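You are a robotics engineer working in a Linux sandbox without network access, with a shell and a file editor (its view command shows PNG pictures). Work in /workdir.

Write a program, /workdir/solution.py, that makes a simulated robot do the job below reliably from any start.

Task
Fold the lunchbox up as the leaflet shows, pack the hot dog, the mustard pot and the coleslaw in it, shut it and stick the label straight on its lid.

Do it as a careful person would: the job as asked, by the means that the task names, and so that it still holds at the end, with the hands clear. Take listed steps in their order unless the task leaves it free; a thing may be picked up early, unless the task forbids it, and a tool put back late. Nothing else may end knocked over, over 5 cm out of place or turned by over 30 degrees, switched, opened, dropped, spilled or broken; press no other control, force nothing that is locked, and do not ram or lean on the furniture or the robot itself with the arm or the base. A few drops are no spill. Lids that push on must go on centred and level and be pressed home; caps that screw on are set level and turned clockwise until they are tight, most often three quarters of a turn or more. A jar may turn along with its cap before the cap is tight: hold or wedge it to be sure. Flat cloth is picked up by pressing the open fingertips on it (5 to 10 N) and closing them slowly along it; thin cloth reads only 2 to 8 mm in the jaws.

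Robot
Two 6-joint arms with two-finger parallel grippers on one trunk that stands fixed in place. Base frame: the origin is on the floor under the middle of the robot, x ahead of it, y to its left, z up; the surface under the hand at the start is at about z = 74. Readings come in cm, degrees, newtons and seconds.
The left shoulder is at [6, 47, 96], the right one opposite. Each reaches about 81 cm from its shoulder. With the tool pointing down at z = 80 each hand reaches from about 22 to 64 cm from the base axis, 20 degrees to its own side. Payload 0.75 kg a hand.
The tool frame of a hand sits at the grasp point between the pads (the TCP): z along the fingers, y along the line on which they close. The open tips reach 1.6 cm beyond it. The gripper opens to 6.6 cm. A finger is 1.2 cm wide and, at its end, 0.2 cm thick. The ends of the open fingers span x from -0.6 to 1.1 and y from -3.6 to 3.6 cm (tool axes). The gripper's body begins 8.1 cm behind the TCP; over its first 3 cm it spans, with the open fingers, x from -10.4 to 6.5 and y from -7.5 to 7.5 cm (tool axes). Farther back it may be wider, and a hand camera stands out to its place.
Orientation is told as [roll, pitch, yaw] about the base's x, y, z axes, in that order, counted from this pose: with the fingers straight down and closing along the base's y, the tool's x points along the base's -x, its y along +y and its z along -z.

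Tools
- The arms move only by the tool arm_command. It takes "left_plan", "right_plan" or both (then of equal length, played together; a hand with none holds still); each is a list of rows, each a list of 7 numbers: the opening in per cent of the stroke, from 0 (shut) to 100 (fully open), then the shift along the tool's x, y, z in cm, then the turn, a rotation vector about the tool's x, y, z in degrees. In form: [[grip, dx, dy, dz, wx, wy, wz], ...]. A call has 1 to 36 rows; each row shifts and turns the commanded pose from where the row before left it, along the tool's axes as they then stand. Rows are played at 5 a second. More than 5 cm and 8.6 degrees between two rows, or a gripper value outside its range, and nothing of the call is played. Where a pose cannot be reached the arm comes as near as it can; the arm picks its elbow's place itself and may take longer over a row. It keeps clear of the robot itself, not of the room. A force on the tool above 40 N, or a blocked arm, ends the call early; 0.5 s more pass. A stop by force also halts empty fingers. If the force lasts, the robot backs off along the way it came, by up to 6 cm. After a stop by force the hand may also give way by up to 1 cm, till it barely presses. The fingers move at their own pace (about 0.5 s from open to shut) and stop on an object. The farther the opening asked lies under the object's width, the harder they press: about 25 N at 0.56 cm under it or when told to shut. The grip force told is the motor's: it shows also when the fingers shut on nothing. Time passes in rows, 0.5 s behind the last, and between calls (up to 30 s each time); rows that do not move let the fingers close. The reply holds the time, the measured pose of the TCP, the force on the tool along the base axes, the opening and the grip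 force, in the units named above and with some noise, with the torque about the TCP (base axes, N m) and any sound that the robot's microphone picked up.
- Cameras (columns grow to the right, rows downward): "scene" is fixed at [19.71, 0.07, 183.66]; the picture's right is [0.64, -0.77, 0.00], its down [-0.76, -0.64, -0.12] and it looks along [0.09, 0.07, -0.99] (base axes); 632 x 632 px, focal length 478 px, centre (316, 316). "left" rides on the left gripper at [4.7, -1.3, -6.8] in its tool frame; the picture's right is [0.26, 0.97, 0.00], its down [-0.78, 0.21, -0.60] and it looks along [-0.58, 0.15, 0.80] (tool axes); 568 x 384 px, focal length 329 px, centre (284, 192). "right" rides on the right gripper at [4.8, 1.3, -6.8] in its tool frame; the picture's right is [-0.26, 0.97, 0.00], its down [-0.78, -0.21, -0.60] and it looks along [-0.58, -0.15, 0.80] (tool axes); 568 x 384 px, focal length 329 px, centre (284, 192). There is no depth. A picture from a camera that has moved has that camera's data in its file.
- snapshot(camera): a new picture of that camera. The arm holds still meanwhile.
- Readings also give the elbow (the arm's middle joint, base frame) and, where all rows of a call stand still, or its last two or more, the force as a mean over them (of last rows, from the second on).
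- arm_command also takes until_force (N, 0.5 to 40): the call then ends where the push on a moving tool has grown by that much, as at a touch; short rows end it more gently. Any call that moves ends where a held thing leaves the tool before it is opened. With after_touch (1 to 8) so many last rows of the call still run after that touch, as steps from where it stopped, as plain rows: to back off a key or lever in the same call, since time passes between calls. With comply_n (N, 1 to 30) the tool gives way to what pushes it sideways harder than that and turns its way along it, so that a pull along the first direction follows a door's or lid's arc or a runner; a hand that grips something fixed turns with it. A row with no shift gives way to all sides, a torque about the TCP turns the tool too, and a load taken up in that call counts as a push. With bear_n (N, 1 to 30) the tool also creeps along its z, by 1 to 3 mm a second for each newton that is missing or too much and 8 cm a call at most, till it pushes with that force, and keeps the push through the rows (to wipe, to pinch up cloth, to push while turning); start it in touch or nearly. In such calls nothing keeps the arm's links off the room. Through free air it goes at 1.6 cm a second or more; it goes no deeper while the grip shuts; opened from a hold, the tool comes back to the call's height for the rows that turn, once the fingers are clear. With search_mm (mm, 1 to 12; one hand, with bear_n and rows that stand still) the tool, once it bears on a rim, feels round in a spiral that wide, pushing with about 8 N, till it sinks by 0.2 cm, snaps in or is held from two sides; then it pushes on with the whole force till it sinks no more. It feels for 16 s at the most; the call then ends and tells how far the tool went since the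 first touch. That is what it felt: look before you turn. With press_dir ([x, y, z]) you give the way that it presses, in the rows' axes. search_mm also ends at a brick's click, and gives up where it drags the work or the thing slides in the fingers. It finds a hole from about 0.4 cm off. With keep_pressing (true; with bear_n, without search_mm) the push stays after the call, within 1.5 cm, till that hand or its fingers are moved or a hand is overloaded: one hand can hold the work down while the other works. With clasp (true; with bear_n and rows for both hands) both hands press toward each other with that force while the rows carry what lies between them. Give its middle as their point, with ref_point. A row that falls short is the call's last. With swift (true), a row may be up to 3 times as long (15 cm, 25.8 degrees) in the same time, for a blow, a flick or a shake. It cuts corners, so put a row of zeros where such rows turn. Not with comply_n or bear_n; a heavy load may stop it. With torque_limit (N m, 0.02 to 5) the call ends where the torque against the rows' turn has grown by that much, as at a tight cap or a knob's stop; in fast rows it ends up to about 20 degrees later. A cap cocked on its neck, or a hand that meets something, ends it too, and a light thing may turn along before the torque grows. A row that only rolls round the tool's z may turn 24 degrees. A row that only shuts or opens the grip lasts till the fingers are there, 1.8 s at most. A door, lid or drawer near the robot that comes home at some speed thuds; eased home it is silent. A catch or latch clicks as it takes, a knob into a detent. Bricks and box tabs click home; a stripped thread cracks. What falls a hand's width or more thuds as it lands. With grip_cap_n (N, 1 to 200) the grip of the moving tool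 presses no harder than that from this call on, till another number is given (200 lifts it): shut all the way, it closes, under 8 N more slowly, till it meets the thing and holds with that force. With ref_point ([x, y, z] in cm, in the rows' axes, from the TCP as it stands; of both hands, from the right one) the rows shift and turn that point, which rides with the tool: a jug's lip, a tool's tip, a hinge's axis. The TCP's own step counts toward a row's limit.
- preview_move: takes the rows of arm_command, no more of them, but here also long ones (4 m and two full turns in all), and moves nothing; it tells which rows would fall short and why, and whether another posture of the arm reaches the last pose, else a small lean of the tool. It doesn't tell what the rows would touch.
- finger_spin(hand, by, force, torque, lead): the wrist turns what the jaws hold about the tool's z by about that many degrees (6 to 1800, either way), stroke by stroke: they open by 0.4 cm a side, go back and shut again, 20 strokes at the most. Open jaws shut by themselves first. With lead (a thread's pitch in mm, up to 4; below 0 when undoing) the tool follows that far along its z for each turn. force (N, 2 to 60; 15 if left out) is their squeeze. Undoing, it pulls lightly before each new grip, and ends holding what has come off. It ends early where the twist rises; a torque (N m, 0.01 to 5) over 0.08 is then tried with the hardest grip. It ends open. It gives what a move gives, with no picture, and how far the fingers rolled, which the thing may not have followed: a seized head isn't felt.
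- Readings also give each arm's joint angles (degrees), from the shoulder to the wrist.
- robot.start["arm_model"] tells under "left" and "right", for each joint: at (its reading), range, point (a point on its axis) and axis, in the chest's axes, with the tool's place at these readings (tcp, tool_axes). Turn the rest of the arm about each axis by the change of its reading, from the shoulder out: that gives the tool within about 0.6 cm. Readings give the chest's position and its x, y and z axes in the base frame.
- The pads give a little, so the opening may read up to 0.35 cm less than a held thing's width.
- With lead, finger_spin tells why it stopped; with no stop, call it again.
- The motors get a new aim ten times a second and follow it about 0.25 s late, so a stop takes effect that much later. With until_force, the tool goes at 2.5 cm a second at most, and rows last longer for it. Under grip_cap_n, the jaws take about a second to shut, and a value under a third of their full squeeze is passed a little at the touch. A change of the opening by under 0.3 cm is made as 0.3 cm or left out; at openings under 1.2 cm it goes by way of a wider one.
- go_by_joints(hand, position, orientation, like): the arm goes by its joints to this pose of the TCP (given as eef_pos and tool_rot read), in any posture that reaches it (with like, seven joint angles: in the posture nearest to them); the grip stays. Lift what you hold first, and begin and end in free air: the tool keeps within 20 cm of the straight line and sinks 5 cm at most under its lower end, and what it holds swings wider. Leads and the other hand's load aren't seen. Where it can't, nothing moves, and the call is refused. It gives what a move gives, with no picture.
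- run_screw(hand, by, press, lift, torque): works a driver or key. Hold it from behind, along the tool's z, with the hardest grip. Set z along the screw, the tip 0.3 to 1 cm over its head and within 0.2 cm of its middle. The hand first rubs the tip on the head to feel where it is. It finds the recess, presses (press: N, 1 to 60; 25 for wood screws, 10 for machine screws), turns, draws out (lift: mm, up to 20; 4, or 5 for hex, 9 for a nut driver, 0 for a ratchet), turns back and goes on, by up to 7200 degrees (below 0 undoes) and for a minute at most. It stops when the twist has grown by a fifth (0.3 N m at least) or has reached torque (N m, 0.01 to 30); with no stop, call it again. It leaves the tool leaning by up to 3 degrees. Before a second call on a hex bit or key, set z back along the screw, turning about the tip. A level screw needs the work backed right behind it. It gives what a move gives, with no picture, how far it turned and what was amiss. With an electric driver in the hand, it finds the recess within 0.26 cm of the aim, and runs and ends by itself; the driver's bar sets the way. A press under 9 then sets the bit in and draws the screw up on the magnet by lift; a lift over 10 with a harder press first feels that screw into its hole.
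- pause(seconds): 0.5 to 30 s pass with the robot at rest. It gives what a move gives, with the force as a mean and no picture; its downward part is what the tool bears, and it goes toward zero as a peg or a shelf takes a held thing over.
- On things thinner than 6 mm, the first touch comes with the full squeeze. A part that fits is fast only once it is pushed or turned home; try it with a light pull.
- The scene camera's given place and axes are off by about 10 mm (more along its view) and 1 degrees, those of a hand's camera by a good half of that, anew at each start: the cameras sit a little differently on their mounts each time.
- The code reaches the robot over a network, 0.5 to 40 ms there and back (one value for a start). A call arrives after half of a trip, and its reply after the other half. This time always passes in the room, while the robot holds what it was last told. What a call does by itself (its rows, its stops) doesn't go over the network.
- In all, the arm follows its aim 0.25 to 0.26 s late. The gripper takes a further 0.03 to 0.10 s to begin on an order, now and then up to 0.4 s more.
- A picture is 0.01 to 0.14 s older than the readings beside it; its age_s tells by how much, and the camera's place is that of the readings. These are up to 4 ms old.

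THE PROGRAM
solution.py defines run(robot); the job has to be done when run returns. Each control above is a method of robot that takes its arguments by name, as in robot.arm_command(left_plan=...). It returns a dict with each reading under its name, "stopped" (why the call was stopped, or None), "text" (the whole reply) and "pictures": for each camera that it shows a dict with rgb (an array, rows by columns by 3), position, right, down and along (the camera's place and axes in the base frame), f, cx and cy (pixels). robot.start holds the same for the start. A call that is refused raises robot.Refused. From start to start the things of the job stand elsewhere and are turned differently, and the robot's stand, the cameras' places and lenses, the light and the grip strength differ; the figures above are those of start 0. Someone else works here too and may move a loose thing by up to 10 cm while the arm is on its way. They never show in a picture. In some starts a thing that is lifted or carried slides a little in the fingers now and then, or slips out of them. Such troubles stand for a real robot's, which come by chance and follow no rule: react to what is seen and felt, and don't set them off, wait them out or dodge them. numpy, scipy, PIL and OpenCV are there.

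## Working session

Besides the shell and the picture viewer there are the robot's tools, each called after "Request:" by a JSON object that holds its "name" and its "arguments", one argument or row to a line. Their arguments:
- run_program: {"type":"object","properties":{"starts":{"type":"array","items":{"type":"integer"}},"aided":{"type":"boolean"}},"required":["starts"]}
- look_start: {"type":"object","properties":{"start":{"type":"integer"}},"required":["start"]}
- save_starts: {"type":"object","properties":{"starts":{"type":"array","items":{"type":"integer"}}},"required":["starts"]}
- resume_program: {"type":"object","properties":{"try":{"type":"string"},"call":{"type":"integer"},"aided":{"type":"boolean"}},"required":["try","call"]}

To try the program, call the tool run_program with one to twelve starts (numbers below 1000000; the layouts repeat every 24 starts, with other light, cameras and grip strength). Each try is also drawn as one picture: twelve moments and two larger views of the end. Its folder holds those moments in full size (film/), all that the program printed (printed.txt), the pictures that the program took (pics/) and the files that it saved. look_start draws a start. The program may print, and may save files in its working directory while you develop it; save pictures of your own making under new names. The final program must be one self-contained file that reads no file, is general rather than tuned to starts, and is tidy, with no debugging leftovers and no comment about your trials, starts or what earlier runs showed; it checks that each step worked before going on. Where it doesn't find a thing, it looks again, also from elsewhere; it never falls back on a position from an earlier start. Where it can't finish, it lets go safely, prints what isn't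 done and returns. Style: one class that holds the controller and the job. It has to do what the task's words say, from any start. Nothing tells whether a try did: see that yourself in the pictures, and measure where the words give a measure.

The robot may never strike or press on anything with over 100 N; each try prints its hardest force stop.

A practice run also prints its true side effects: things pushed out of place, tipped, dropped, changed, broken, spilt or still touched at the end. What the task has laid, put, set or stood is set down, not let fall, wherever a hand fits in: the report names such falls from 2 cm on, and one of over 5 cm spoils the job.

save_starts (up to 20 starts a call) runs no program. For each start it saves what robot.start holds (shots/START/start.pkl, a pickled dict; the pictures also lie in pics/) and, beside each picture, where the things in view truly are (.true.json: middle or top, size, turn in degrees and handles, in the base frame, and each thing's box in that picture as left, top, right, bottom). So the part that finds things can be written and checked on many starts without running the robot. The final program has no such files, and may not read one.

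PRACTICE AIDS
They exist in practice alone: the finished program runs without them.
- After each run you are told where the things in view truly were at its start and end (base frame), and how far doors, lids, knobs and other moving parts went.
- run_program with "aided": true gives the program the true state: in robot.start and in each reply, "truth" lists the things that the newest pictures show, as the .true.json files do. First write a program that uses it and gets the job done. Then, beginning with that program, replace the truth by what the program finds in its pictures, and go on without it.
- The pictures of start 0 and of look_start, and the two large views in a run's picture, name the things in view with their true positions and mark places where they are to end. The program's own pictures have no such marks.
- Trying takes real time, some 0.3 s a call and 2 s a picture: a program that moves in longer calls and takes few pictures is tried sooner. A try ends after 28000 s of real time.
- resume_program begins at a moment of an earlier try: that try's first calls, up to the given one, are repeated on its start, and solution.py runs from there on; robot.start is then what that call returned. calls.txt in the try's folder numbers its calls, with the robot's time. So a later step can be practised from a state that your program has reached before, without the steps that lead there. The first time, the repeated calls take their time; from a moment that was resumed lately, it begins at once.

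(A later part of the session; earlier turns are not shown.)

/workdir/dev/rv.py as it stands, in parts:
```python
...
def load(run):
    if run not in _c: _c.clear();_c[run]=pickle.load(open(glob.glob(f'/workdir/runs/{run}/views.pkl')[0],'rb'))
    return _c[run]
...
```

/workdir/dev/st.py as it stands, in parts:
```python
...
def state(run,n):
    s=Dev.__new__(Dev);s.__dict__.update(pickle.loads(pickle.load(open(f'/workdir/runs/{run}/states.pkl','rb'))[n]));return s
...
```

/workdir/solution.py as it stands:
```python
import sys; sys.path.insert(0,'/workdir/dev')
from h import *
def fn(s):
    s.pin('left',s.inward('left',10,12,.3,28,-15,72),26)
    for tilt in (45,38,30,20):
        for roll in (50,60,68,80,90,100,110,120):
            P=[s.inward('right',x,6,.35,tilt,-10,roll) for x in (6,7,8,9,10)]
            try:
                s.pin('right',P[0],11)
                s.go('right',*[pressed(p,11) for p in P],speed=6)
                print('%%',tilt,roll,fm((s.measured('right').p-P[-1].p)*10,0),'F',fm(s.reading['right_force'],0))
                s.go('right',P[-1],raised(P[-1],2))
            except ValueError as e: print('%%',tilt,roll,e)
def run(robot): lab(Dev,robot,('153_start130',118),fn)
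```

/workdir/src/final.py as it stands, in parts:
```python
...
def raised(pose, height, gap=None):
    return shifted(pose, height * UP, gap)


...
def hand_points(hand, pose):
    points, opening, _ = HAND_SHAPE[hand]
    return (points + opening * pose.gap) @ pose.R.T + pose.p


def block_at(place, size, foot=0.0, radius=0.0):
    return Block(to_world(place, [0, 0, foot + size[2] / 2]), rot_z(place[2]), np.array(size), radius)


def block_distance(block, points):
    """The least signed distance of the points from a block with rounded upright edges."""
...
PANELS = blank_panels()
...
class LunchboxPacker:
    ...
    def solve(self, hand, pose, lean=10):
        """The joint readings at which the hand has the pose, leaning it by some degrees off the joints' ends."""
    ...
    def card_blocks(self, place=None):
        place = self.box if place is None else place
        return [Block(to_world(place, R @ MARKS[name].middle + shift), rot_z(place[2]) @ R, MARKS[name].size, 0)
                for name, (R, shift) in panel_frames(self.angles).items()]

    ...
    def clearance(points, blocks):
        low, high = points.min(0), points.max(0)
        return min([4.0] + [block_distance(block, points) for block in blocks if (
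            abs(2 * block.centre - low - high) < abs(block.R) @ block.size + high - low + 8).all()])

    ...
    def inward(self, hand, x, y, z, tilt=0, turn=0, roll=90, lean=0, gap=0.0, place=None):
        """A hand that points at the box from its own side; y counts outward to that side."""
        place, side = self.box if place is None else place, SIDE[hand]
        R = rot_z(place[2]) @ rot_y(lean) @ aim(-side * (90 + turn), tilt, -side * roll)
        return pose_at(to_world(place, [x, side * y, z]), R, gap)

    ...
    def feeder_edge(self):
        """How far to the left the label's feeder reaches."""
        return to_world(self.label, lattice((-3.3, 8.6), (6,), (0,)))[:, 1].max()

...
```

```bash
cd /workdir; cat src/p0.py src/p1.py
```

```text
"""Fold the lunchbox, pack it, shut it and label it.

Units are cm, degrees and newtons. The box frame lies on the table under the middle of the box's floor,
with x toward the lid's hinge and y to the left. A place is (x, y, yaw) in the base frame.
"""
import heapq
import itertools
import re
from collections import Counter, namedtuple
from functools import partial
from types import SimpleNamespace

import cv2
import numpy as np
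from scipy.ndimage import minimum_filter1d
from scipy.optimize import least_squares
from scipy.spatial import ConvexHull, cKDTree
from scipy.spatial.transform import Rotation

# p is the middle between the ends of the fingers; push is a force that the hand is to exert there.
Pose = namedtuple('Pose', 'p R gap push')
Block = namedtuple('Block', 'centre R size radius')
Panel = namedtuple('Panel', 'parent pivot axis outline')

HANDS = ('left', 'right')
SIDE = {'left': 1, 'right': -1}
OTHER = {'left': 'right', 'right': 'left'}
TABLE = 74.0
UP = np.array([0.0, 0.0, 1.0])
ZERO = np.zeros(3)

SHOULDER = {hand: np.array([6.0, 47.0 * SIDE[hand], 96.0]) for hand in HANDS}
UPPER_ARM, FOREARM, HAND_LENGTH, CRANK = 30.59, 30.0, 19.97, 11.24
JOINT_RANGE = np.array([[-172, 172], [-101, 67], [25, 175], [-172, 172], [-102, 123], [-172, 172]])
JOINT_SIGN = {'left': np.array([-1, 1, 1, -1, 1, -1]), 'right': np.ones(6)}
JOINT_GIVE = np.array([.3, .25, .18, .5, .6, 1.0])  # degrees per N m
STROKE = 6.6
TIP = np.array([0.4, 0.0, 1.6])
CAMERA = {hand: np.array([4.75, -1.27 * SIDE[hand], -6.81]) for hand in HANDS}
GAZE = {hand: np.array([-.448, .11 * SIDE[hand], .887]) for hand in HANDS}  # between the fingertips

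FOOD = {'hot dog': (16.6, 5.4, 3.6), 'coleslaw': (5.6, 5.6, 3.4), 'mustard pot': (4.4, 4.4, 2.7)}
# x and y at which each is set down in the box, and the hand's azimuth and tilt there
PACKING = {'hot dog': (-.2, 0, 90, -15), 'coleslaw': (-2.25, 3.6, 0, 14), 'mustard pot': (-2, -4, 0, 14)}
TILTS = (0, -14, 14, -26, 26)
WALL, LID, LABEL_HEIGHT, LABEL_Y = 6.45, 12.5, 7.5, -2.0

# Places to which the box is brought so that both arms reach what they have to.
BLANK_PLACE = np.array([30.2, 6.6, 0])
PACKING_PLACE = np.array([38.0, 12, 0])
LID_PLACE = np.array([38.0, 6, 0])

FURNITURE = {
    'table': Block(np.array([40, 0, TABLE - 10]), np.eye(3), np.array([200, 300, 20]), 0),
    'stand': Block(np.array([-1, 0, 80]), np.eye(3), np.array([38.2, 132, 6.8]), 0),
    'leaflet': Block(np.array([71.5, 5, 86]), Rotation.from_euler('y', .35).as_matrix(), np.array([6, 46, 32]), 0),
}


def sin(angle):
    return np.sin(np.radians(angle))


def cos(angle):
    return np.cos(np.radians(angle))


def rot_x(angle):
    c, s = cos(angle), sin(angle)
    return np.array([[1, 0, 0], [0, c, -s], [0, s, c]])


def rot_y(angle):
    c, s = cos(angle), sin(angle)
    return np.array([[c, 0, s], [0, 1, 0], [-s, 0, c]])


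def rot_z(angle):
    c, s = cos(angle), sin(angle)
    return np.array([[c, -s, 0], [s, c, 0], [0, 0, 1]])


def rot_vector(vector):
    return Rotation.from_rotvec(vector, degrees=True).as_matrix()


def turn_between(first, second):
    return Rotation.from_matrix(first.T @ second).as_rotvec(degrees=True)


def norm(vector):
    return np.linalg.norm(vector, axis=-1)


def aim(azimuth, tilt, roll=0):
    """Tool axes for fingers that point toward the azimuth, tilted from straight down."""
    return rot_z(azimuth) @ rot_y(180 - tilt) @ rot_z(roll)


def to_world(place, points):
    return np.asarray(points) @ rot_z(place[2]).T + [place[0], place[1], TABLE]


def to_local(place, points):
    return (np.asarray(points) - [place[0], place[1], TABLE]) @ rot_z(place[2])


def pose_at(point, R, gap=0.0, finger=0, push=ZERO):
    """The pose that has one fingertip (finger = 1 or -1), or the middle of both (0), at the point."""
    return Pose(np.asarray(point) - finger * R[:, 1] * (gap / 2 + .1), R, gap, push)


def shifted(pose, shift=ZERO, gap=None, push=ZERO):
    return Pose(pose.p + shift, pose.R, pose.gap if gap is None else gap, push)


def raised(pose, height, gap=None):
    return shifted(pose, height * UP, gap)


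def pressed(pose, force):
    return shifted(pose, push=-force * UP)


def blend(a, b, share):
    return Pose(a.p + (b.p - a.p) * share, a.R @ rot_vector(turn_between(a.R, b.R) * share),
                a.gap + (b.gap - a.gap) * share, a.push + (b.push - a.push) * share)


def arm_chain(hand, joints):
    """The TCP, the tool axes, and a point on and the direction of each joint's axis."""
    waist = rot_z(joints[0])
    elbow = SHOULDER[hand] + waist @ rot_y(joints[1] + CRANK)[:, 2] * UPPER_ARM
    forearm = waist @ rot_y(joints[1] + joints[2]) @ rot_z(joints[3])
    wrist = elbow + forearm[:, 2] * FOREARM
    R = forearm @ rot_y(joints[4]) @ rot_z(joints[5])
    points = np.array([SHOULDER[hand], SHOULDER[hand], elbow, wrist, wrist, wrist])
    axes = np.array([UP, waist[:, 1], waist[:, 1], forearm[:, 2], forearm[:, 1], R[:, 2]])
    return wrist + R[:, 2] * HAND_LENGTH, R, points, axes


def forward(hand, joints):
    return arm_chain(hand, joints)[:2]


def inverse(hand, tcp, R):
    wrist = tcp - R[:, 2] * HAND_LENGTH - SHOULDER[hand]
    reach = np.clip(norm(wrist), 1, UPPER_ARM + FOREARM - .01)
    waist = np.degrees(np.arctan2(wrist[1], wrist[0]))
    shoulder = np.degrees(np.arctan2(norm(wrist[:2]), wrist[2]) - np.arccos(
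        (UPPER_ARM ** 2 + reach ** 2 - FOREARM ** 2) / (2 * UPPER_ARM * reach))) - CRANK
    elbow = 180 + CRANK - np.degrees(np.arccos(
        (UPPER_ARM ** 2 + FOREARM ** 2 - reach ** 2) / (2 * UPPER_ARM * FOREARM)))
    rest = (rot_z(waist) @ rot_y(shoulder + elbow)).T @ R
    return np.r_[waist, shoulder, elbow, np.degrees([np.arctan2(rest[1, 2], rest[0, 2]),
                                                     np.arccos(np.clip(rest[2, 2], -1, 1)),
                                                     np.arctan2(rest[2, 1], -rest[2, 0])])]


def arm_statics(hand, joints):
    """The TCP's lever about each joint, and the torque of the arm's weight on it (N m)."""
    tcp, R, points, axes = arm_chain(hand, joints)
    shoulder, elbow, wrist = points[1:4]
    torque = np.zeros(6)
    for last, mass, centre in ((2, .8, .3 * shoulder + .7 * elbow), (3, .75, .4 * elbow + .6 * wrist),
                               (6, .9, wrist + 7 * R[:, 2] - 1.2 * R[:, 0])):
        torque[:last] -= mass * .0981 * np.cross(axes, centre - points)[:last, 2]
    return np.cross(axes, tcp - points), torque


def lattice(*axes):
    return np.stack(np.meshgrid(*axes, indexing='ij'), -1).reshape(-1, len(axes)).astype(float)


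def wire_frame(corners):
    """Points along the edges of a convex body."""
    edges = {pair for face in ConvexHull(corners).simplices for pair in itertools.combinations(sorted(face), 2)}
    points = [np.linspace(corners[a], corners[b], 2 + int(norm(corners[a] - corners[b]) / 1.8)) for a, b in edges]
    return np.unique(np.vstack(points).round(2), axis=0)


def hand_shape(hand):
    """Points on the gripper, seen from the fingertips, how they move with the opening, and its parts."""
    finger = np.vstack([lattice((-.1, .9), (0, .2), (1.6,)), lattice((-1.9, 2.4), (.3, 2.7), (-4.3,)),
                        lattice((-2.8, 2.6), (0, 4.1), (-7.6,))])
    parts = [(finger, 1), (finger * [1, -1, 1], -1),
             (lattice((-3.2, 2.6), (-7.5, 7.5), (-8.3, -11.5)), 0),
             (lattice((-3, 3), (-3.5, 3.5), (-11.5, -22)), 0),
             (lattice((-2.1, 2.1), (-2.1, 2.1), (-1.5, 1.3)) @ rot_y(25).T + [-8, 0, -11], 0),
             (lattice((-6.5, -3), (-1.3, 1.3), (-11.5, -13.5)), 0),
             (lattice((4.2, 6.5), (-1.1, 1.1), (-6.5, -9.5)) - [0, 1.4 * SIDE[hand], 0], 0)]
    wires = [(wire_frame(corners) - TIP, side) for corners, side in parts]
    return (np.vstack([wire for wire, _ in wires]),
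            np.vstack([np.tile([0, side / 2, 0], (len(wire), 1)) for wire, side in wires]),
            np.cumsum([len(wire) for wire, _ in wires[:-1]]))


HAND_SHAPE = {hand: hand_shape(hand) for hand in HANDS}


def hand_points(hand, pose):
    points, opening, _ = HAND_SHAPE[hand]
    return (points + opening * pose.gap) @ pose.R.T + pose.p


def block_at(place, size, foot=0.0, radius=0.0):
    return Block(to_world(place, [0, 0, foot + size[2] / 2]), rot_z(place[2]), np.array(size), radius)


def block_distance(block, points):
    """The least signed distance of the points from a block with rounded upright edges."""
    over = abs((points - block.centre) @ block.R) - block.size / 2
    if block.radius:
        flat = over[:, :2] + block.radius
        over = np.c_[norm(np.maximum(flat, 0)) + np.minimum(flat.max(1), 0) - block.radius, over[:, 2]]
    return (norm(np.maximum(over, 0)) + np.minimum(over.max(1), 0)).min()


def block_rim(block):
    rim = lattice(np.linspace(-1, 1, 9), np.linspace(-1, 1, 5), (0,))
    rim = rim[abs(rim).max(1) == 1]
    if block.radius:
        rim /= norm(rim)[:, None]
    return rim * block.size / 2 @ block.R.T + block.centre


def food_block(name, place):
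    return block_at(place, FOOD[name], radius=0 if name == 'hot dog' else FOOD[name][0] / 2)


def blank_panels():
    """The panels of the flat blank, parents first. Each folds up about its axis through its pivot."""
    def across(*half):
        return [*half, *((x, -y) for x, y in half[::-1])]

    panels = {
        'floor': Panel(None, (0, 0), (0, 0), across((6.4, 10.32), (-6.4, 10.32))),
        'front': Panel('floor', (-6.4, 0), (0, 1), across((-6.4, 10), (-12.7, 10))),
        'back': Panel('floor', (6.4, 0), (0, -1), across((12.7, 10), (6.4, 10))),
        'lid': Panel('back', (12.7, 0), (0, -1), across((25.2, 9.2), (12.7, 9.2))),
        'flap': Panel('lid', (25.2, 0), (0, -1), across((30.9, 6.5), (30.25, 8.05), (28.7, 8.7), (25.2, 8.7))),
    }
    for hand, side in SIDE.items():
        for name, parent, outline in (
                ('front ear', 'front', [(-6.7, 10), (-6.9, 15.9), (-11, 15.9), (-12.3, 13.4), (-12.5, 10)]),
                ('back ear', 'back', [(12.5, 10), (12.3, 13.4), (11, 15.9), (6.9, 15.9), (6.7, 10)]),
                ('outer', 'floor', [(6.5, 10.32), (6.5, 16.62), (-6.5, 16.62), (-6.5, 10.32)]),
                ('top', f'{hand} outer', [(6.2, 16.62), (6.2, 17.32), (-6.2, 17.32), (-6.2, 16.62)]),
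                ('inner', f'{hand} top', [(6.15, 17.32), (5.85, 23.4), (-5.85, 23.4), (-6.15, 17.32)]),
                ('wing', 'lid', [(24.5, 9.2), (22.7, 14.55), (18.6, 14.55), (16.27, 13.35), (13.96, 11.34),
                                 (13, 9.2)])):
            outline = [(x, side * y) for x, y in outline][::side]
            panels[f'{hand} {name}'] = Panel(parent, (0, outline[0][1]), (side, 0), outline)
    return panels


PANELS = blank_panels()


def panel_marks(name):
    """Sample points on a panel's face and edges, and the half planes that bound it."""
    def on_hinge(panel, *ends):
        return panel.parent and all(abs((end - panel.pivot) @ panel.axis[::-1]) < .01 for end in ends)

    corners = np.array(PANELS[name].outline, float)
    sides = np.roll(corners, -1, 0) - corners
    normals = sides[:, ::-1] * [1, -1] / norm(sides)[:, None]
    bounds = (normals * corners).sum(1)
    low, size = corners.min(0), np.ptp(corners, axis=0)
    counts = np.ceil(size / 1.6)
    face = low + (lattice(*map(np.arange, counts)) + .5) * size / counts
    face = face[(face @ normals.T < bounds).all(1)]
    rim = []
    for start, side in zip(corners, sides):
        if not any(on_hinge(child, start, start + side) for child in PANELS.values() if child.parent == name):
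            count = int(np.ceil(norm(side)))
            crease = bool(on_hinge(PANELS[name], start, start + side))
            rim += [[*(start + side * (k + .5) / count), 0, *(side / count), 0, crease] for k in range(count)]
    rim = np.reshape(rim, (-1, 7))
    return SimpleNamespace(face=np.c_[face, np.zeros(len(face))], area=np.prod(size / counts),
                           rim=rim[:, :3], along=rim[:, 3:6], crease=rim[:, 6] > 0,
                           normals=normals, bounds=bounds, middle=np.r_[low + size / 2, 0], size=np.r_[size, .3])


MARKS = {name: panel_marks(name) for name in PANELS}


def panel_frames(angles):
    """Each panel's rotation and shift from the flat blank into the box frame."""
    frames = {}
    for name, panel in PANELS.items():
        angle = angles.get(name, 0.0)
        if panel.parent:
            R, shift = frames[panel.parent]
            pivot = np.r_[panel.pivot, 0]
            fold = rot_x(panel.axis[0] * angle) if panel.axis[0] else rot_y(panel.axis[1] * angle)
        else:
            R, shift, pivot, fold = np.eye(3), .15 * UP, np.array([-6.4, 0, 0]), rot_y(-angle)
        frames[name] = R @ fold, shift + R @ (pivot - fold @ pivot)
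    return frames


def blank_outline():
    """Points and outward normals along those edges of the flat blank that border on the table."""
    lines = [[(30.9, 0), (30.9, 6.5), (30.6, 7.63), (29.82, 8.42), (28.7, 8.7), (25.3, 8.7)],
             [(24.5, 9.3), (22.7, 14.55), (18.6, 14.55), (17.4, 14.0), (16.27, 13.35), (15.07, 12.39),
              (13.96, 11.34), (13.4, 10.35)],
             [(12.5, 10.4), (12.3, 13.4), (11.0, 15.9), (6.9, 15.9)],
             [(6.15, 17.3), (5.85, 23.4), (4.6, 23.4)], [(2.2, 23.4), (-2.2, 23.4)],
             [(-4.6, 23.4), (-5.85, 23.4), (-6.15, 17.3)],
             [(-6.9, 15.9), (-11, 15.9), (-12.3, 13.4), (-12.5, 10.2)], [(-12.7, 9.9), (-12.7, 1.3)]]
    rows = []
    for line in map(np.array, lines):
        for start, side in zip(line, np.diff(line, axis=0)):
            count = max(1, int(norm(side) / .5))
            normal = side[::-1] * [1, -1] / norm(side)
            rows += [[*(start + side * (k + .5) / count), 0, *normal, 0] for k in range(count)]
    rows = np.vstack([rows, np.array(rows) * [1, -1, 1, 1, -1, 1]])
    return rows[:, :3], rows[:, 3:]


OUTLINE, OUTWARD = blank_outline()


def ramp(values, low, high):
    return np.clip((values - low) / (high - low), 0, 1)


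def contrast(figure, ground):
    return figure / figure.sum() - ground / ground.sum()


def blur(image, sigma):
    return cv2.GaussianBlur(image, (0, 0), sigma)


def grow(image, pixels):
    return cv2.dilate(image, np.ones((2 * round(pixels) + 1,) * 2, np.uint8))


def project(camera, points):
    local = (points - camera.position) @ camera.R
    return local[..., :2] / np.maximum(local[..., 2:], .01) * camera.focal + camera.centre


def sample(image, pixels):
    pixels = np.clip(pixels, -9, 9999).astype(np.float32)
    return cv2.remap(image, pixels[..., 0], pixels[..., 1], cv2.INTER_LINEAR)


class LunchboxPacker:
    """The controller of the two arms, the eyes, and the job."""

    def __init__(self, robot):
        self.robot = robot
        self.reading = robot.start
        self.offset = {hand: np.zeros(6) for hand in HANDS}
        self.mount = {hand: np.zeros(7) for hand in HANDS}
        self.scene_camera = None
        self.scene_matches = 0
        self.command = {hand: self.joints(hand) for hand in HANDS}
        self.wanted = {hand: self.joints(hand) for hand in HANDS}
        self.lead = {hand: np.zeros(6) for hand in HANDS}
        self.bias = {hand: np.zeros(6) for hand in HANDS}
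        self.goal = {hand: self.measured(hand) for hand in HANDS}
        self.clicks = 0
        self.box = None
        self.angles = dict.fromkeys(PANELS, 0.0)
        self.unsure = {}
        self.hold = None
        self.carried = None
        self.food = {}
        self.label = None
        self.done = set()
        self.tries = Counter()

    # ---- Arm control

    def call(self, name, **arguments):
        try:
            reply = getattr(self.robot, name)(**arguments)
        except self.robot.Refused as refusal:
            raise RuntimeError(f'{name} was refused: {refusal}') from refusal
        if 'left_eef_pos' in reply:
            self.reading = reply
        self.clicks += sum(line.count('click') for line in reply['text'].splitlines() if 'heard' in line)
        return reply

    def joints(self, hand):
        """The joint readings, sharpened by the finer reading of the TCP."""
        joints = np.delete(self.reading[f'{hand}_joint angles'], 2) * JOINT_SIGN[hand]
        miss = self.reading[f'{hand}_eef_pos'] - forward(hand, joints)[0]
        joints[:3] += np.degrees(np.linalg.lstsq(arm_statics(hand, joints)[0][:3].T, miss, rcond=.05)[0])
        return joints

    def pose_of(self, hand, joints, gap):
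        tcp, R = forward(hand, joints + self.offset[hand])
        return pose_at(tcp + R @ TIP, R, gap)

    def measured(self, hand):
        return self.pose_of(hand, self.joints(hand), self.reading[f'{hand}_finger_gap'])

    def solve(self, hand, pose, lean=10):
        """The joint readings at which the hand has the pose, leaning it by some degrees off the joints' ends."""
        R, (low, high) = pose.R, JOINT_RANGE.T + self.offset[hand]
        joints = inverse(hand, pose.p - R @ TIP, R)
        for _ in range(2 * lean):
            if joints[1] < high[1] - 1.5 and joints[2] > low[2] + 2:
                break
            axis = np.cross(R[:, 2], pose.p - SHOULDER[hand])
            R = rot_vector(.5 * axis / norm(axis)) @ R
            joints = inverse(hand, pose.p - R @ TIP, R)
        bend = max(0, 10 + self.offset[hand][4] - joints[4])
        roll = np.clip(np.clip(joints[5], low[5] + 1, high[5] - 1) - joints[5], -lean, lean)
        if bend or roll:
            R = forward(hand, joints + [0, 0, 0, 0, bend, roll])[1]
            joints = inverse(hand, pose.p - R @ TIP, R)
        if (joints < low).any() or (joints > high).any():
            raise ValueError(f'the {hand} arm does not reach there')
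        return joints - self.offset[hand]

    def drive(self, hand, pose):
        """The joint command that makes up for friction and sag and gives the pose's push."""
        joints = self.solve(hand, pose)
        levers, weight = arm_statics(hand, joints)
        friction = np.array([.17, .55 + .08 * abs(weight[1]), .45 + .035 * abs(weight[2]), .2, .3, .2])
        sag = weight * [0, .14, .12, .15, .3, 0] + [0, .22, 0, 0, -.1, 0]
        self.lead[hand] = np.clip(self.lead[hand] + 12 * (joints - self.wanted[hand]), -1, 1)
        self.wanted[hand] = joints
        return joints + self.lead[hand] * friction - sag + self.bias[hand] + JOINT_GIVE * (levers @ pose.push) / 100

    def anchor(self, hand, pose):
        """Command the pose outright, so that the relative rows that follow have a known origin."""
        joints = self.drive(hand, pose)
        tcp, R = forward(hand, joints)
        self.call('go_by_joints', hand=hand, position=tcp.tolist(),
                  orientation=Rotation.from_matrix(R * [-1, 1, -1]).as_euler('xyz', degrees=True).tolist(),
                  like=np.insert(joints * JOINT_SIGN[hand], 2, 0).tolist())
        self.command[hand] = joints
        self.goal[hand] = pose._replace(gap=self.goal[hand].gap)

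    def row(self, hand, pose):
        joints = self.drive(hand, pose)
        origin, axes = forward(hand, self.command[hand])
        tcp, R = forward(hand, joints)
        while norm(tcp - origin) > 4.9 or norm(turn_between(axes, R)) > 8.5:
            joints = .1 * self.command[hand] + .9 * joints
            tcp, R = forward(hand, joints)
        self.command[hand], self.goal[hand] = joints, pose
        return np.r_[np.clip(pose.gap / STROKE * 100, 0, 100), (tcp - origin) @ axes, turn_between(axes, R)].tolist()

    def play(self, tracks, **options):
        """Play a list of poses for each hand, one pose a row."""
        length = max(map(len, tracks.values()))
        tracks = {hand: track + track[-1:] * (length - len(track)) for hand, track in tracks.items()}
        first = restarts = 0
        while first < length:
            plans = {f'{hand}_plan': [self.row(hand, pose) for pose in track[first:first + 36]]
                     for hand, track in tracks.items()}
            reply = self.call('arm_command', **plans, **options)
            trouble = reply['stopped'] or ('out of reach' if 'out of reach' in reply['text'] else '')
            stop_row = re.search(r'row (\d+)', trouble)
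            if not trouble:
                first += 36
            elif 'left the tool' in trouble and restarts < 3:
                # Card that gives way between the fingers is reported like a lost grip.
                restarts += 1
                first = min(length, first + (int(stop_row.group(1)) if stop_row else 36)) - 1
                for hand in HANDS:
                    self.anchor(hand, tracks[hand][first] if hand in tracks else self.goal[hand])
            else:
                for hand in HANDS:
                    self.command[hand] = self.wanted[hand] = self.joints(hand)
                    self.goal[hand] = self.measured(hand)._replace(gap=self.goal[hand].gap)
                raise RuntimeError(trouble)

    def move(self, ways, speed=12.0, dwell=0, **options):
        """Move the hands together in straight lines through their lists of poses."""
        tracks = {hand: [] for hand in ways}
        start = {hand: self.goal[hand] for hand in ways}
        for leg in range(max(map(len, ways.values()))):
            end = {hand: way[min(leg, len(way) - 1)] for hand, way in ways.items()}
            rows = int(np.ceil(max(max(norm(end[hand].p - start[hand].p) / (.2 * speed),
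                                       norm(turn_between(start[hand].R, end[hand].R)) / 4.8,
                                       norm(end[hand].push - start[hand].push) / 5, .1) for hand in ways)))
            for hand in ways:
                tracks[hand] += [blend(start[hand], end[hand], (k + 1) / rows) for k in range(rows)]
            start = end
        for hand, track in tracks.items():
            for pose in track:
                self.solve(hand, pose)
        self.play({hand: track + track[-1:] * dwell for hand, track in tracks.items()}, **options)

    def go(self, hand, *way, **options):
        self.move({hand: way}, **options)

    def grip(self, hand, gap, **options):
        self.go(hand, self.goal[hand]._replace(gap=gap), dwell=3, **options)
        return self.measured(hand).gap

    def trim(self, hand):
        """Aim beyond the goal by as much as a load keeps the soft joints short of it."""
        self.bias[hand] = np.clip(self.bias[hand] + .8 * (self.wanted[hand] - self.joints(hand)), -2.5, 2.5)

    # ---- Getting about

    def surroundings(self, *without):
        """Everything that stands around the box, as blocks."""
        blocks = {**FURNITURE, **{name: food_block(name, place) for name, place in self.food.items()}}
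        if self.label is not None:
            middle = to_world(self.label, [2.66, 0, 0])
            blocks['feeder'] = block_at((*middle[:2], self.label[2]), (11.8, 12, LABEL_HEIGHT))
            blocks['label'] = block_at(self.label, (11.4, 7.6, .1), LABEL_HEIGHT)
        return [block for name, block in blocks.items() if name not in without]

    def card_blocks(self, place=None):
        place = self.box if place is None else place
        return [Block(to_world(place, R @ MARKS[name].middle + shift), rot_z(place[2]) @ R, MARKS[name].size, 0)
                for name, (R, shift) in panel_frames(self.angles).items()]

    def room(self, hand, pose, blocks):
        """How far (up to 4 cm) the hand would be from the blocks; far below zero if out of reach."""
        try:
            self.solve(hand, pose, lean=0)
        except ValueError:
            return -99.0
        return self.clearance(hand_points(hand, pose), blocks)

    def strain(self, hand, pose):
        """Grows from 0 to 1 as the wrist is rolled to the end of its range."""
        return (abs(self.solve(hand, pose)[[3, 5]]).max() / JOINT_RANGE[5, 1]) ** 4

    @staticmethod
    def clearance(points, blocks):
        low, high = points.min(0), points.max(0)
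        return min([4.0] + [block_distance(block, points) for block in blocks if (
            abs(2 * block.centre - low - high) < abs(block.R) @ block.size + high - low + 8).all()])

    def sweep(self, hand, start, end):
        """The rows of a move that is straight in the joints."""
        first, last = self.solve(hand, start), self.solve(hand, end)
        rough = [forward(hand, joints) for joints in np.linspace(first, last, 7)]
        rows = 1 + int(6 * max(max(norm(b[0] - a[0]) / 3.2, norm(turn_between(a[1], b[1])) / 6)
                               for a, b in zip(rough, rough[1:])))
        return [self.pose_of(hand, first + (last - first) * share, start.gap + (end.gap - start.gap) * share)
                for share in np.linspace(0, 1, rows + 1)[1:-1]] + [end]

    def route(self, hand, end, other):
        """Rows to the pose that keep clear of all that is known and of the other hand's pose."""
        start = shifted(self.goal[hand])
        blocks = self.surroundings() + self.card_blocks()
        neighbour = cKDTree(hand_points(OTHER[hand], other))

        def clear(pose):
            points = hand_points(hand, pose)
            return min(self.clearance(points, blocks), neighbour.query(points, distance_upper_bound=6)[0].min() - 1.5)

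        def cost(track):
            shortfall = max(min(2, *(room - .2 + .15 * norm(pose.p - at.p) for at, room in ends)) - clear(pose)
                            for pose in track)
            return len(track) + 200 * max(0, shortfall)

        ends = [(pose, clear(pose)) for pose in (start, end)]
        outward = np.array([0, SIDE[hand], .4])
        nodes = [start, end, self.parked(hand)]
        for pose in (start, end):
            detours = (4 * UP, 9 * UP, 16 * UP, -6 * pose.R[:, 2], 7 * outward, 15 * outward,
                       [-5, 0, 7], [-5, 10 * SIDE[hand], 12], (TABLE + 32 - pose.p[2]) * UP)
            nodes += [node for node in map(partial(shifted, pose), detours) if self.room(hand, node, blocks) > 1]
        queue, ticket, reached = [(0, 0, 0, 0, None, [])], itertools.count(1), set()
        while True:
            _, _, spent, node, origin, rows = heapq.heappop(queue)
            if node in reached:
                continue
            ahead = norm(nodes[node].p - end.p) / 3.2
            if origin is not None:
                leg = self.sweep(hand, nodes[origin], nodes[node])
                spent += 2 + cost(leg + [blend(a, b, .5) for a, b in zip([nodes[origin]] + leg, leg)]) / 2
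                heapq.heappush(queue, (spent + ahead, next(ticket), spent, node, None, rows + leg))
            elif node == 1:
                return rows
            else:
                reached.add(node)
                for k, pose in enumerate(nodes):
                    least = sum(max(norm(a.p - b.p) / 3.2, norm(turn_between(a.R, b.R)) / 6)
                                for a, b in ((nodes[node], pose), (pose, end)))
                    heapq.heappush(queue, (spent + 1.3 * least + 5 * (k != 1), next(ticket), spent, k, node, rows))

    def travel(self, ends):
        """Bring the hands to their poses through free air, together where they stay well apart."""
        def near(row):
            left, right = (hand_points(hand, track[min(row, len(track) - 1)]) for hand, track in tracks.items())
            return cKDTree(left).query(right, distance_upper_bound=5)[0].min() < 4

        tracks, poses = {}, dict(self.goal)
        for hand, end in ends.items():
            tracks[hand] = self.route(hand, end, poses[OTHER[hand]])
            poses[hand] = end
        if len(tracks) == 2 and not any(map(near, range(max(map(len, tracks.values()))))):
            self.play(tracks)
        else:
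            for hand, track in tracks.items():
                self.play({hand: track})
        for hand, end in ends.items():
            if norm(self.measured(hand).p - end.p) > .9:
                self.anchor(hand, end)

    @staticmethod
    def parked(hand):
        return pose_at([30, 44 * SIDE[hand], 98], aim(-25 * SIDE[hand], 10), STROKE)
```

```bash
cd /workdir; cat dev/st.py; cat dev/mk.sh; cat dev/sweep.py; cat > /tmp/c1.py <<'EOF'
import sys; sys.path.insert(0,'/workdir/src'); sys.path.insert(0,'/workdir/dev')
from final import *
from st import state
s=state('153_start130',118)
print(s.box, s.feeder_edge(), {k:round(v) for k,v in s.angles.items() if abs(v)>.5})
for place in ([30.2,6.6,0],[41,7,-3],[41,12,-3],[41,16,-3]):
  place=np.array(place,float)
  for tilt,turn,roll,x,y in [(45,-10,68,-3,12),(36,-10,68,-3,12),(36,-10,90,-3,12),(36,-20,68,-3,12),(36,-10,68,-4,12),(36,-10,68,-4,13),(36,-10,50,-3,12),(36,0,68,-3,12),(32,-10,68,-3,12)]:
    pose=s.inward('right',x,y,.35,tilt,turn,roll,place=place)
    out=[]
    for back in (50,70,90,100,110):
        m=9
        for w in (-45,-15,0,15,30):
            s.angles.update({'back':back,'right wing':w})
            bl=[b for b,n in zip(s.card_blocks(place),PANELS) if n in('back','lid','flap','right wing','right back ear')]
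            m=min(m,s.clearance(hand_points('right',pose),bl))
        out.append(round(m,1))
    try: j=s.solve('right',pose,lean=0).round()
    except Exception as e: j=None
    print(place,tilt,turn,roll,x,y,out,j)
EOF
python3 /tmp/c1.py
```

```text
from h import *
def state(run,n):
    s=Dev.__new__(Dev);s.__dict__.update(pickle.loads(pickle.load(open(f'/workdir/runs/{run}/states.pkl','rb'))[n]));return s
def picview(run,n):
    f=glob.glob(f'/workdir/runs/{run}/pics/{n:03d}_*.png')[0];im=np.array(Image.open(f).convert('RGB'));p=json.load(open(f[:-3]+'json'))
    v=SimpleNamespace(rgb=im,open=np.ones(im.shape[:2],np.float32),name=f[:-4].split('_')[-1],camera=SimpleNamespace(position=np.array(p['position']),R=np.array([p['right'],p['down'],p['along']]).T,focal=p['f'],centre=np.array([p['cx'],p['cy']])));LunchboxPacker.develop(v);return v
# mk.sh RUN CALL 'class body lines'
cat > /workdir/solution.py <<EOT
import sys; sys.path.insert(0,'/workdir/dev')
from h import *
class X(Dev):
    use=()
    def until(s,what): return s.tries[what]>=2+3*(what=='take stock')
$3
def run(robot): lab(X,robot,$( [ -n "$1" ] && echo "('$1',$2)" || echo None ))
EOT
import sys; sys.path.insert(0,'/workdir/dev')
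from h import *
class X(Dev):
    use=()
    def until(s,what): return s.tries[what]>=3+2*(what=='take stock')
def run(robot): lab(X,robot)
[30.12  6.6   1.5 ] -27.065021227536477 {}
[30.2  6.6  0. ] 45 -10 68 -3 12 [4.0, 4.0, np.float64(2.5), np.float64(2.3), np.float64(1.2)] [ 53.  34. 124. 140.  26. -88.]
[30.2  6.6  0. ] 36 -10 68 -3 12 [4.0, np.float64(3.1), np.float64(0.7), np.float64(0.7), np.float64(0.6)] [ 55.  32. 119. 114.  14. -60.]
[30.2  6.6  0. ] 36 -10 90 -3 12 [4.0, 4.0, np.float64(3.2), np.float64(0.8), np.float64(0.1)] [ 55.  32. 119. 115.  14. -39.]
[30.2  6.6  0. ] 36 -20 68 -3 12 [4.0, 4.0, np.float64(2.2), np.float64(1.8), np.float64(0.8)] [ 58.  31. 121. 148.  10. -82.]
[30.2  6.6  0. ] 36 -10 68 -4 12 [4.0, np.float64(3.9), np.float64(1.2), np.float64(0.6), np.float64(0.8)] [ 56.  31. 120. 119.  13. -64.]
[30.2  6.6  0. ] 36 -10 68 -4 13 [4.0, 4.0, np.float64(2.0), np.float64(1.5), np.float64(1.3)] [ 55.  31. 122. 121.  14. -67.]
[30.2  6.6  0. ] 36 -10 50 -3 12 [4.0, np.float64(3.1), np.float64(0.0), np.float64(-0.1), np.float64(0.2)] [ 55.  32. 119. 114.  13. -78.]
[30.2  6.6  0. ] 36 0 68 -3 12 [4.0, np.float64(1.9), np.float64(-0.1), np.float64(0.0), np.float64(0.2)] [ 52.  33. 117.  94.  19. -51.]
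[30.2  6.6  0. ] 32 -10 68 -3 12 [4.0, np.float64(2.7), np.float64(-0.1), np.float64(0.4), np.float64(0.2)] [ 56.  32. 117.  88.  11. -33.]
[41.  7. -3.] 45 -10 68 -3 12 [4.0, 4.0, np.float64(2.5), np.float64(2.3), np.float64(1.2)] [ 42.  40. 108. 112.  23. -64.]
[41.  7. -3.] 36 -10 68 -3 12 [4.0, np.float64(3.1), np.float64(0.7), np.float64(0.7), np.float64(0.6)] [ 44.  39. 103.  76.  17. -27.]
[41.  7. -3.] 36 -10 90 -3 12 [4.0, 4.0, np.float64(3.2), np.float64(0.8), np.float64(0.1)] [ 44.  39. 103.  77.  17.  -6.]
[41.  7. -3.] 36 -20 68 -3 12 [4.0, 4.0, np.float64(2.2), np.float64(1.8), np.float64(0.8)] [ 47.  38. 106.  85.  10. -26.]
[41.  7. -3.] 36 -10 68 -4 12 [4.0, np.float64(3.9), np.float64(1.2), np.float64(0.6), np.float64(0.8)] [ 45.  38. 105.  79.  16. -29.]
[41.  7. -3.] 36 -10 68 -4 13 [4.0, 4.0, np.float64(2.0), np.float64(1.5), np.float64(1.3)] [ 45.  37. 107.  82.  17. -33.]
[41.  7. -3.] 36 -10 50 -3 12 [4.0, np.float64(3.1), np.float64(0.0), np.float64(-0.1), np.float64(0.2)] [ 45.  39. 103.  76.  17. -44.]
[41.  7. -3.] 36 0 68 -3 12 [4.0, np.float64(1.9), np.float64(-0.1), np.float64(0.0), np.float64(0.2)] [ 42.  40. 100.  68.  25. -29.]
[41.  7. -3.] 32 -10 68 -3 12 [4.0, np.float64(2.7), np.float64(-0.1), np.float64(0.4), np.float64(0.2)] [ 45.  39. 101.  57.  18.  -7.]
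[41. 12. -3.] 45 -10 68 -3 12 [4.0, 4.0, np.float64(2.5), np.float64(2.3), np.float64(1.2)] [ 47.  44.  99. 105.  19. -52.]
[41. 12. -3.] 36 -10 68 -3 12 [4.0, np.float64(3.1), np.float64(0.7), np.float64(0.7), np.float64(0.6)] [49. 43. 93. 60. 17. -7.]
[41. 12. -3.] 36 -10 90 -3 12 [4.0, 4.0, np.float64(3.2), np.float64(0.8), np.float64(0.1)] [49. 43. 93. 61. 17. 14.]
[41. 12. -3.] 36 -20 68 -3 12 [4.0, 4.0, np.float64(2.2), np.float64(1.8), np.float64(0.8)] [51. 42. 95. 54. 10.  9.]
[41. 12. -3.] 36 -10 68 -4 12 [4.0, np.float64(3.9), np.float64(1.2), np.float64(0.6), np.float64(0.8)] [50. 42. 95. 62. 16. -8.]
[41. 12. -3.] 36 -10 68 -4 13 [4.0, 4.0, np.float64(2.0), np.float64(1.5), np.float64(1.3)] [ 49.  41.  97.  66.  16. -13.]
[41. 12. -3.] 36 -10 50 -3 12 [4.0, np.float64(3.1), np.float64(0.0), np.float64(-0.1), np.float64(0.2)] [ 49.  43.  93.  60.  17. -24.]
[41. 12. -3.] 36 0 68 -3 12 [4.0, np.float64(1.9), np.float64(-0.1), np.float64(0.0), np.float64(0.2)] [ 47.  45.  90.  59.  25. -15.]
[41. 12. -3.] 32 -10 68 -3 12 [4.0, np.float64(2.7), np.float64(-0.1), np.float64(0.4), np.float64(0.2)] [50. 44. 90. 43. 20. 11.]
[41. 16. -3.] 45 -10 68 -3 12 [4.0, 4.0, np.float64(2.5), np.float64(2.3), np.float64(1.2)] [ 51.  47.  90.  94.  16. -38.]
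[41. 16. -3.] 36 -10 68 -3 12 [4.0, np.float64(3.1), np.float64(0.7), np.float64(0.7), np.float64(0.6)] [52. 48. 84. 47. 19. 10.]
[41. 16. -3.] 36 -10 90 -3 12 [4.0, 4.0, np.float64(3.2), np.float64(0.8), np.float64(0.1)] [52. 47. 84. 47. 18. 31.]
[41. 16. -3.] 36 -20 68 -3 12 [4.0, 4.0, np.float64(2.2), np.float64(1.8), np.float64(0.8)] [54. 46. 86. 33. 12. 33.]
[41. 16. -3.] 36 -10 68 -4 12 [4.0, np.float64(3.9), np.float64(1.2), np.float64(0.6), np.float64(0.8)] [53. 47. 85. 48. 17.  9.]
[41. 16. -3.] 36 -10 68 -4 13 [4.0, 4.0, np.float64(2.0), np.float64(1.5), np.float64(1.3)] [52. 46. 88. 51. 17.  5.]
[41. 16. -3.] 36 -10 50 -3 12 [4.0, np.float64(3.1), np.float64(0.0), np.float64(-0.1), np.float64(0.2)] [52. 48. 84. 46. 19. -8.]
[41. 16. -3.] 36 0 68 -3 12 [4.0, np.float64(1.9), np.float64(-0.1), np.float64(0.0), np.float64(0.2)] [50. 49. 80. 50. 27. -3.]
[41. 16. -3.] 32 -10 68 -3 12 [4.0, np.float64(2.7), np.float64(-0.1), np.float64(0.4), np.float64(0.2)] [52. 48. 80. 33. 23. 23.]
```

```bash
cd /workdir; cat > /tmp/c1.py <<'EOF'
import sys; sys.path.insert(0,'/workdir/src'); sys.path.insert(0,'/workdir/dev')
from final import *
from st import state
s=state('153_start130',205)
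print(s.box, s.feeder_edge(), {k:round(v) for k,v in s.angles.items() if abs(v)>.5})
b=s.box.copy()
for place in ([30.2,6.6,3],[29.4,5.4,-3],b,[30,6,-20],[41,7,-3],[41,16,-3]):
  place=np.array(place,float)
  for tilt,turn,roll,x,y in [(36,-12,72,-4.5,12.5),(35,-12,75,-4.5,12.5),(36,-12-place[2],72,-4.5,12.5),(36,-12-min(0,place[2]+4),72,-4.5,12.5)]:
    pose=s.inward('right',x,y,.35,tilt,turn,roll,place=place)
    out=[]
    for back in (70,80,90,100,110):
        m=9
        for w in (-45,-15,0,15,30):
            s.angles.update({'back':back,'right wing':w})
            bl=[b for b,n in zip(s.card_blocks(place),PANELS) if n in('back','lid','flap','right wing','right back ear')]
            m=min(m,s.clearance(hand_points('right',pose),bl))
        out.append(round(float(m),1))
    try: j=s.solve('right',pose,lean=0).round()
    except Exception as e: j=None
    try: j2=s.solve('right',raised(pose,7),lean=0).round()
    except Exception as e: j2=None
    print(place.round(),tilt,round(turn),roll,x,y,out,j,j2)
# feeder clearance
for d in (22,24,26,28):
  for tilt,turn,roll,x,y in [(36,-12,72,-4.5,12.5),(32,-12,72,-4.5,12.5),(32,-10,68,-3,12),(45,-10,68,-3,12)]:
    place=np.array([35,6,0.])
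    pose=s.inward('right',x,y,.35,tilt,turn,roll,place=place)
    blk=block_at((35,6-d-6,0),(60,12,7.5))
    print(d,tilt,x,round(block_distance(blk,hand_points('right',pose)),1))
EOF
python3 /tmp/c1.py
```

```text
[ 36.     8.43 -23.2 ] -27.065021227536477 {'front': 2, 'back': 88, 'flap': 2, 'left front ear': 10, 'left back ear': -18, 'left inner': 2, 'left wing': 18, 'right front ear': 2, 'right back ear': -20, 'right outer': 4}
[30.  7.  3.] 36 -12 72 -4.5 12.5 [4.0, 3.4, 2.5, 2.0, 1.3] [ 55.  31. 121. 118.  14. -60.] [ 55.  19. 122.  74.  14. -15.]
[30.  7.  3.] 35 -12 75 -4.5 12.5 [4.0, 3.4, 2.6, 2.1, 0.9] [ 55.  31. 121. 113.  13. -52.] [ 55.  19. 121.  68.  14.  -6.]
[30.  7.  3.] 36 -15 72 -4.5 12.5 [4.0, 3.8, 2.9, 2.4, 1.3] [ 56.  31. 122. 126.  13. -65.] [ 56.  19. 122.  75.  11. -13.]
[30.  7.  3.] 36 -12 72 -4.5 12.5 [4.0, 3.4, 2.5, 2.0, 1.3] [ 55.  31. 121. 118.  14. -60.] [ 55.  19. 122.  74.  14. -15.]
[29.  5. -3.] 36 -12 72 -4.5 12.5 [4.0, 3.4, 2.5, 2.0, 1.3] [ 60.  29. 126. 147.  13. -81.] [ 58.  17. 126.  85.  11. -20.]
[29.  5. -3.] 35 -12 75 -4.5 12.5 [4.0, 3.4, 2.6, 2.1, 0.9] [ 60.  29. 126. 144.  11. -74.] [ 58.  17. 125.  73.  11.  -4.]
[29.  5. -3.] 36 -9 72 -4.5 12.5 [4.0, 2.9, 2.0, 1.5, 1.2] [ 59.  29. 126. 138.  14. -75.] [ 58.  17. 126.  83.  10. -20.]
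[29.  5. -3.] 36 -12 72 -4.5 12.5 [4.0, 3.4, 2.5, 2.0, 1.3] [ 60.  29. 126. 147.  13. -81.] [ 58.  17. 126.  85.  11. -20.]
[ 36.   8. -23.] 36 -12 72 -4.5 12.5 [4.0, 3.4, 2.5, 2.0, 1.3] [  68.   35.  113. -110.   11. -159.] [ 67.  24. 112. -45.  10. 134.]
[ 36.   8. -23.] 35 -12 75 -4.5 12.5 [4.0, 3.4, 2.6, 2.1, 0.9] [  69.   35.  112.  -98.   11. -168.] [ 67.  24. 112. -39.  11. 130.]
[ 36.   8. -23.] 36 11 72 -4.5 12.5 [1.8, 0.3, -0.0, -0.1, -0.1] [ 59.  35. 112. 105.  10. -41.] [ 59.  25. 112.  54.  12.  11.]
[ 36.   8. -23.] 36 7 72 -4.5 12.5 [2.4, 0.9, -0.0, -0.1, 0.1] [ 59.  35. 113. 118.  11. -52.] [ 60.  24. 112.  46.  11.  22.]
[ 30.   6. -20.] 36 -12 72 -4.5 12.5 [4.0, 3.4, 2.5, 2.0, 1.3] [  72.   30.  123. -132.   12. -136.] [ 73.  18. 123. -71.  11. 163.]
[ 30.   6. -20.] 35 -12 75 -4.5 12.5 [4.0, 3.4, 2.6, 2.1, 0.9] [  72.   30.  123. -128.   11. -138.] [ 73.  18. 123. -62.  11. 156.]
[ 30.   6. -20.] 36 8 72 -4.5 12.5 [2.2, 0.8, -0.0, -0.1, 0.1] [ 65.  30. 123. 148.  11. -80.] [ 62.  19. 123.  74.  12.  -7.]
[ 30.   6. -20.] 36 4 72 -4.5 12.5 [2.8, 1.2, 0.2, -0.1, 0.5] [ 66.  30. 124. 164.  10. -91.] [ 62.  19. 121.  65.  13.   5.]
[41.  7. -3.] 36 -12 72 -4.5 12.5 [4.0, 3.4, 2.5, 2.0, 1.3] [ 46.  37. 107.  85.  15. -29.] [ 46.  27. 108.  56.  19.   1.]
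[41.  7. -3.] 35 -12 75 -4.5 12.5 [4.0, 3.4, 2.6, 2.1, 0.9] [ 46.  37. 107.  79.  15. -20.] [ 46.  27. 107.  52.  19.   8.]
[41.  7. -3.] 36 -9 72 -4.5 12.5 [4.0, 2.9, 2.0, 1.5, 1.2] [ 45.  37. 106.  81.  17. -29.] [ 45.  27. 107.  57.  21.  -2.]
[41.  7. -3.] 36 -12 72 -4.5 12.5 [4.0, 3.4, 2.5, 2.0, 1.3] [ 46.  37. 107.  85.  15. -29.] [ 46.  27. 108.  56.  19.   1.]
[41. 16. -3.] 36 -12 72 -4.5 12.5 [4.0, 3.4, 2.5, 2.0, 1.3] [53. 46. 88. 49. 15. 14.] [53. 37. 88. 34. 22. 30.]
[41. 16. -3.] 35 -12 75 -4.5 12.5 [4.0, 3.4, 2.6, 2.1, 0.9] [54. 46. 87. 44. 16. 22.] [54. 37. 88. 31. 23. 36.]
[41. 16. -3.] 36 -9 72 -4.5 12.5 [4.0, 2.9, 2.0, 1.5, 1.2] [53. 46. 87. 51. 17.  9.] [53. 37. 88. 37. 24. 24.]
[41. 16. -3.] 36 -12 72 -4.5 12.5 [4.0, 3.4, 2.5, 2.0, 1.3] [53. 46. 88. 49. 15. 14.] [53. 37. 88. 34. 22. 30.]
22 36 -4.5 -2.4
22 32 -4.5 -2.2
22 32 -3 -1.8
22 45 -3 -3.6
24 36 -4.5 -1.5
24 32 -4.5 -1.0
24 32 -3 -0.6
24 45 -3 -2.7
26 36 -4.5 -0.3
26 32 -4.5 0.2
26 32 -3 0.5
26 45 -3 -0.7
28 36 -4.5 1.7
28 32 -4.5 2.2
28 32 -3 2.5
28 45 -3 1.3
```

```bash
cd /workdir; ls shots | head -50 | tr '\n' ' '; cat > /tmp/c2.py <<'EOF'
import sys; sys.path.insert(0,'/workdir/src'); sys.path.insert(0,'/workdir/dev')
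from final import *
from st import state
import json,glob
s=state('153_start130',118)
for n in range(24):
    f=glob.glob(f'/workdir/shots/{n}/pics/*scene.true.json')
    t=json.load(open(f[0]))
    if n==0: print(str(t)[:1500])
EOF
python3 /tmp/c2.py
```

```text
0 1 10 11 12 13 14 15 16 17 18 19 2 20 21 22 23 3 4 5 6 7 8 9 {'time_s': 0.0, 'things': [{'name': 'lunchbox', 'centre': [26.1, 6.1, 74.1], 'size': [20.6, 12.8, 0.3], 'yaw': -83.0, 'tilt': 0, 'foot_top_z': [74.0, 74.3], 'box': [262, 282, 360, 379]}, {'name': 'hot dog', 'centre': [31.0, 35.3, 75.8], 'size': [16.6, 5.4, 3.6], 'yaw': 3.0, 'tilt': 0, 'foot_top_z': [74.0, 77.6], 'box': [201, 198, 262, 267]}, {'name': 'lunchbox inside', 'top': [26.4, 6.2, 74.3], 'size': [16.2, 10.1], 'yaw': -83.0}, {'name': 'mustard pot', 'centre': [48.5, 33.3, 75.3], 'size': [4.4, 4.4, 2.7], 'yaw': -110.0, 'tilt': 0, 'foot_top_z': [74.0, 76.7], 'box': [278, 171, 297, 191]}, {'name': 'coleslaw', 'centre': [57.0, 35.2, 75.7], 'size': [5.6, 5.6, 3.4], 'yaw': 39.0, 'tilt': 0, 'foot_top_z': [74.0, 77.4], 'box': [293, 135, 317, 161]}, {'name': 'label', 'centre': [28.7, -30.3, 81.5], 'size': [7.6, 11.4, 0.0], 'yaw': -61.0, 'tilt': 0, 'foot_top_z': [81.4, 81.6], 'box': [442, 399, 480, 461]}, {'name': 'lunchbox left lid wing', 'centre': [43.6, 19.9, 74.1], 'handles': [[44.7, 22.3, 74.1]], 'moves': 'turns', 'axis': [0.99, 0.12, 0.0], 'pivot': [43.6, 17.5, 74.1], 'now': 0.0, 'shut_open': [90.0, 0.0], 'box': [305, 216, 339, 261]}, {'name': 'lunchbox left back ear', 'centre': [33.9, 20.0, 74.1], 'handles': [[33.2, 22.3, 74.1]], 'moves': 'turns', 'axis': [0.99, 0.12, 0.0], 'pivot': [34.4, 17.2, 74.1], 'now': 0.0, 'shut_open': [90.0, 0.0], 'box': [274, 253, 309, 282]}, {'name': 'lunchbox left inner wall', 'centre': [23.6, 26.4, 74.1], 'handles': [[23.4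, 28.7, 74.1]], 'moves
```

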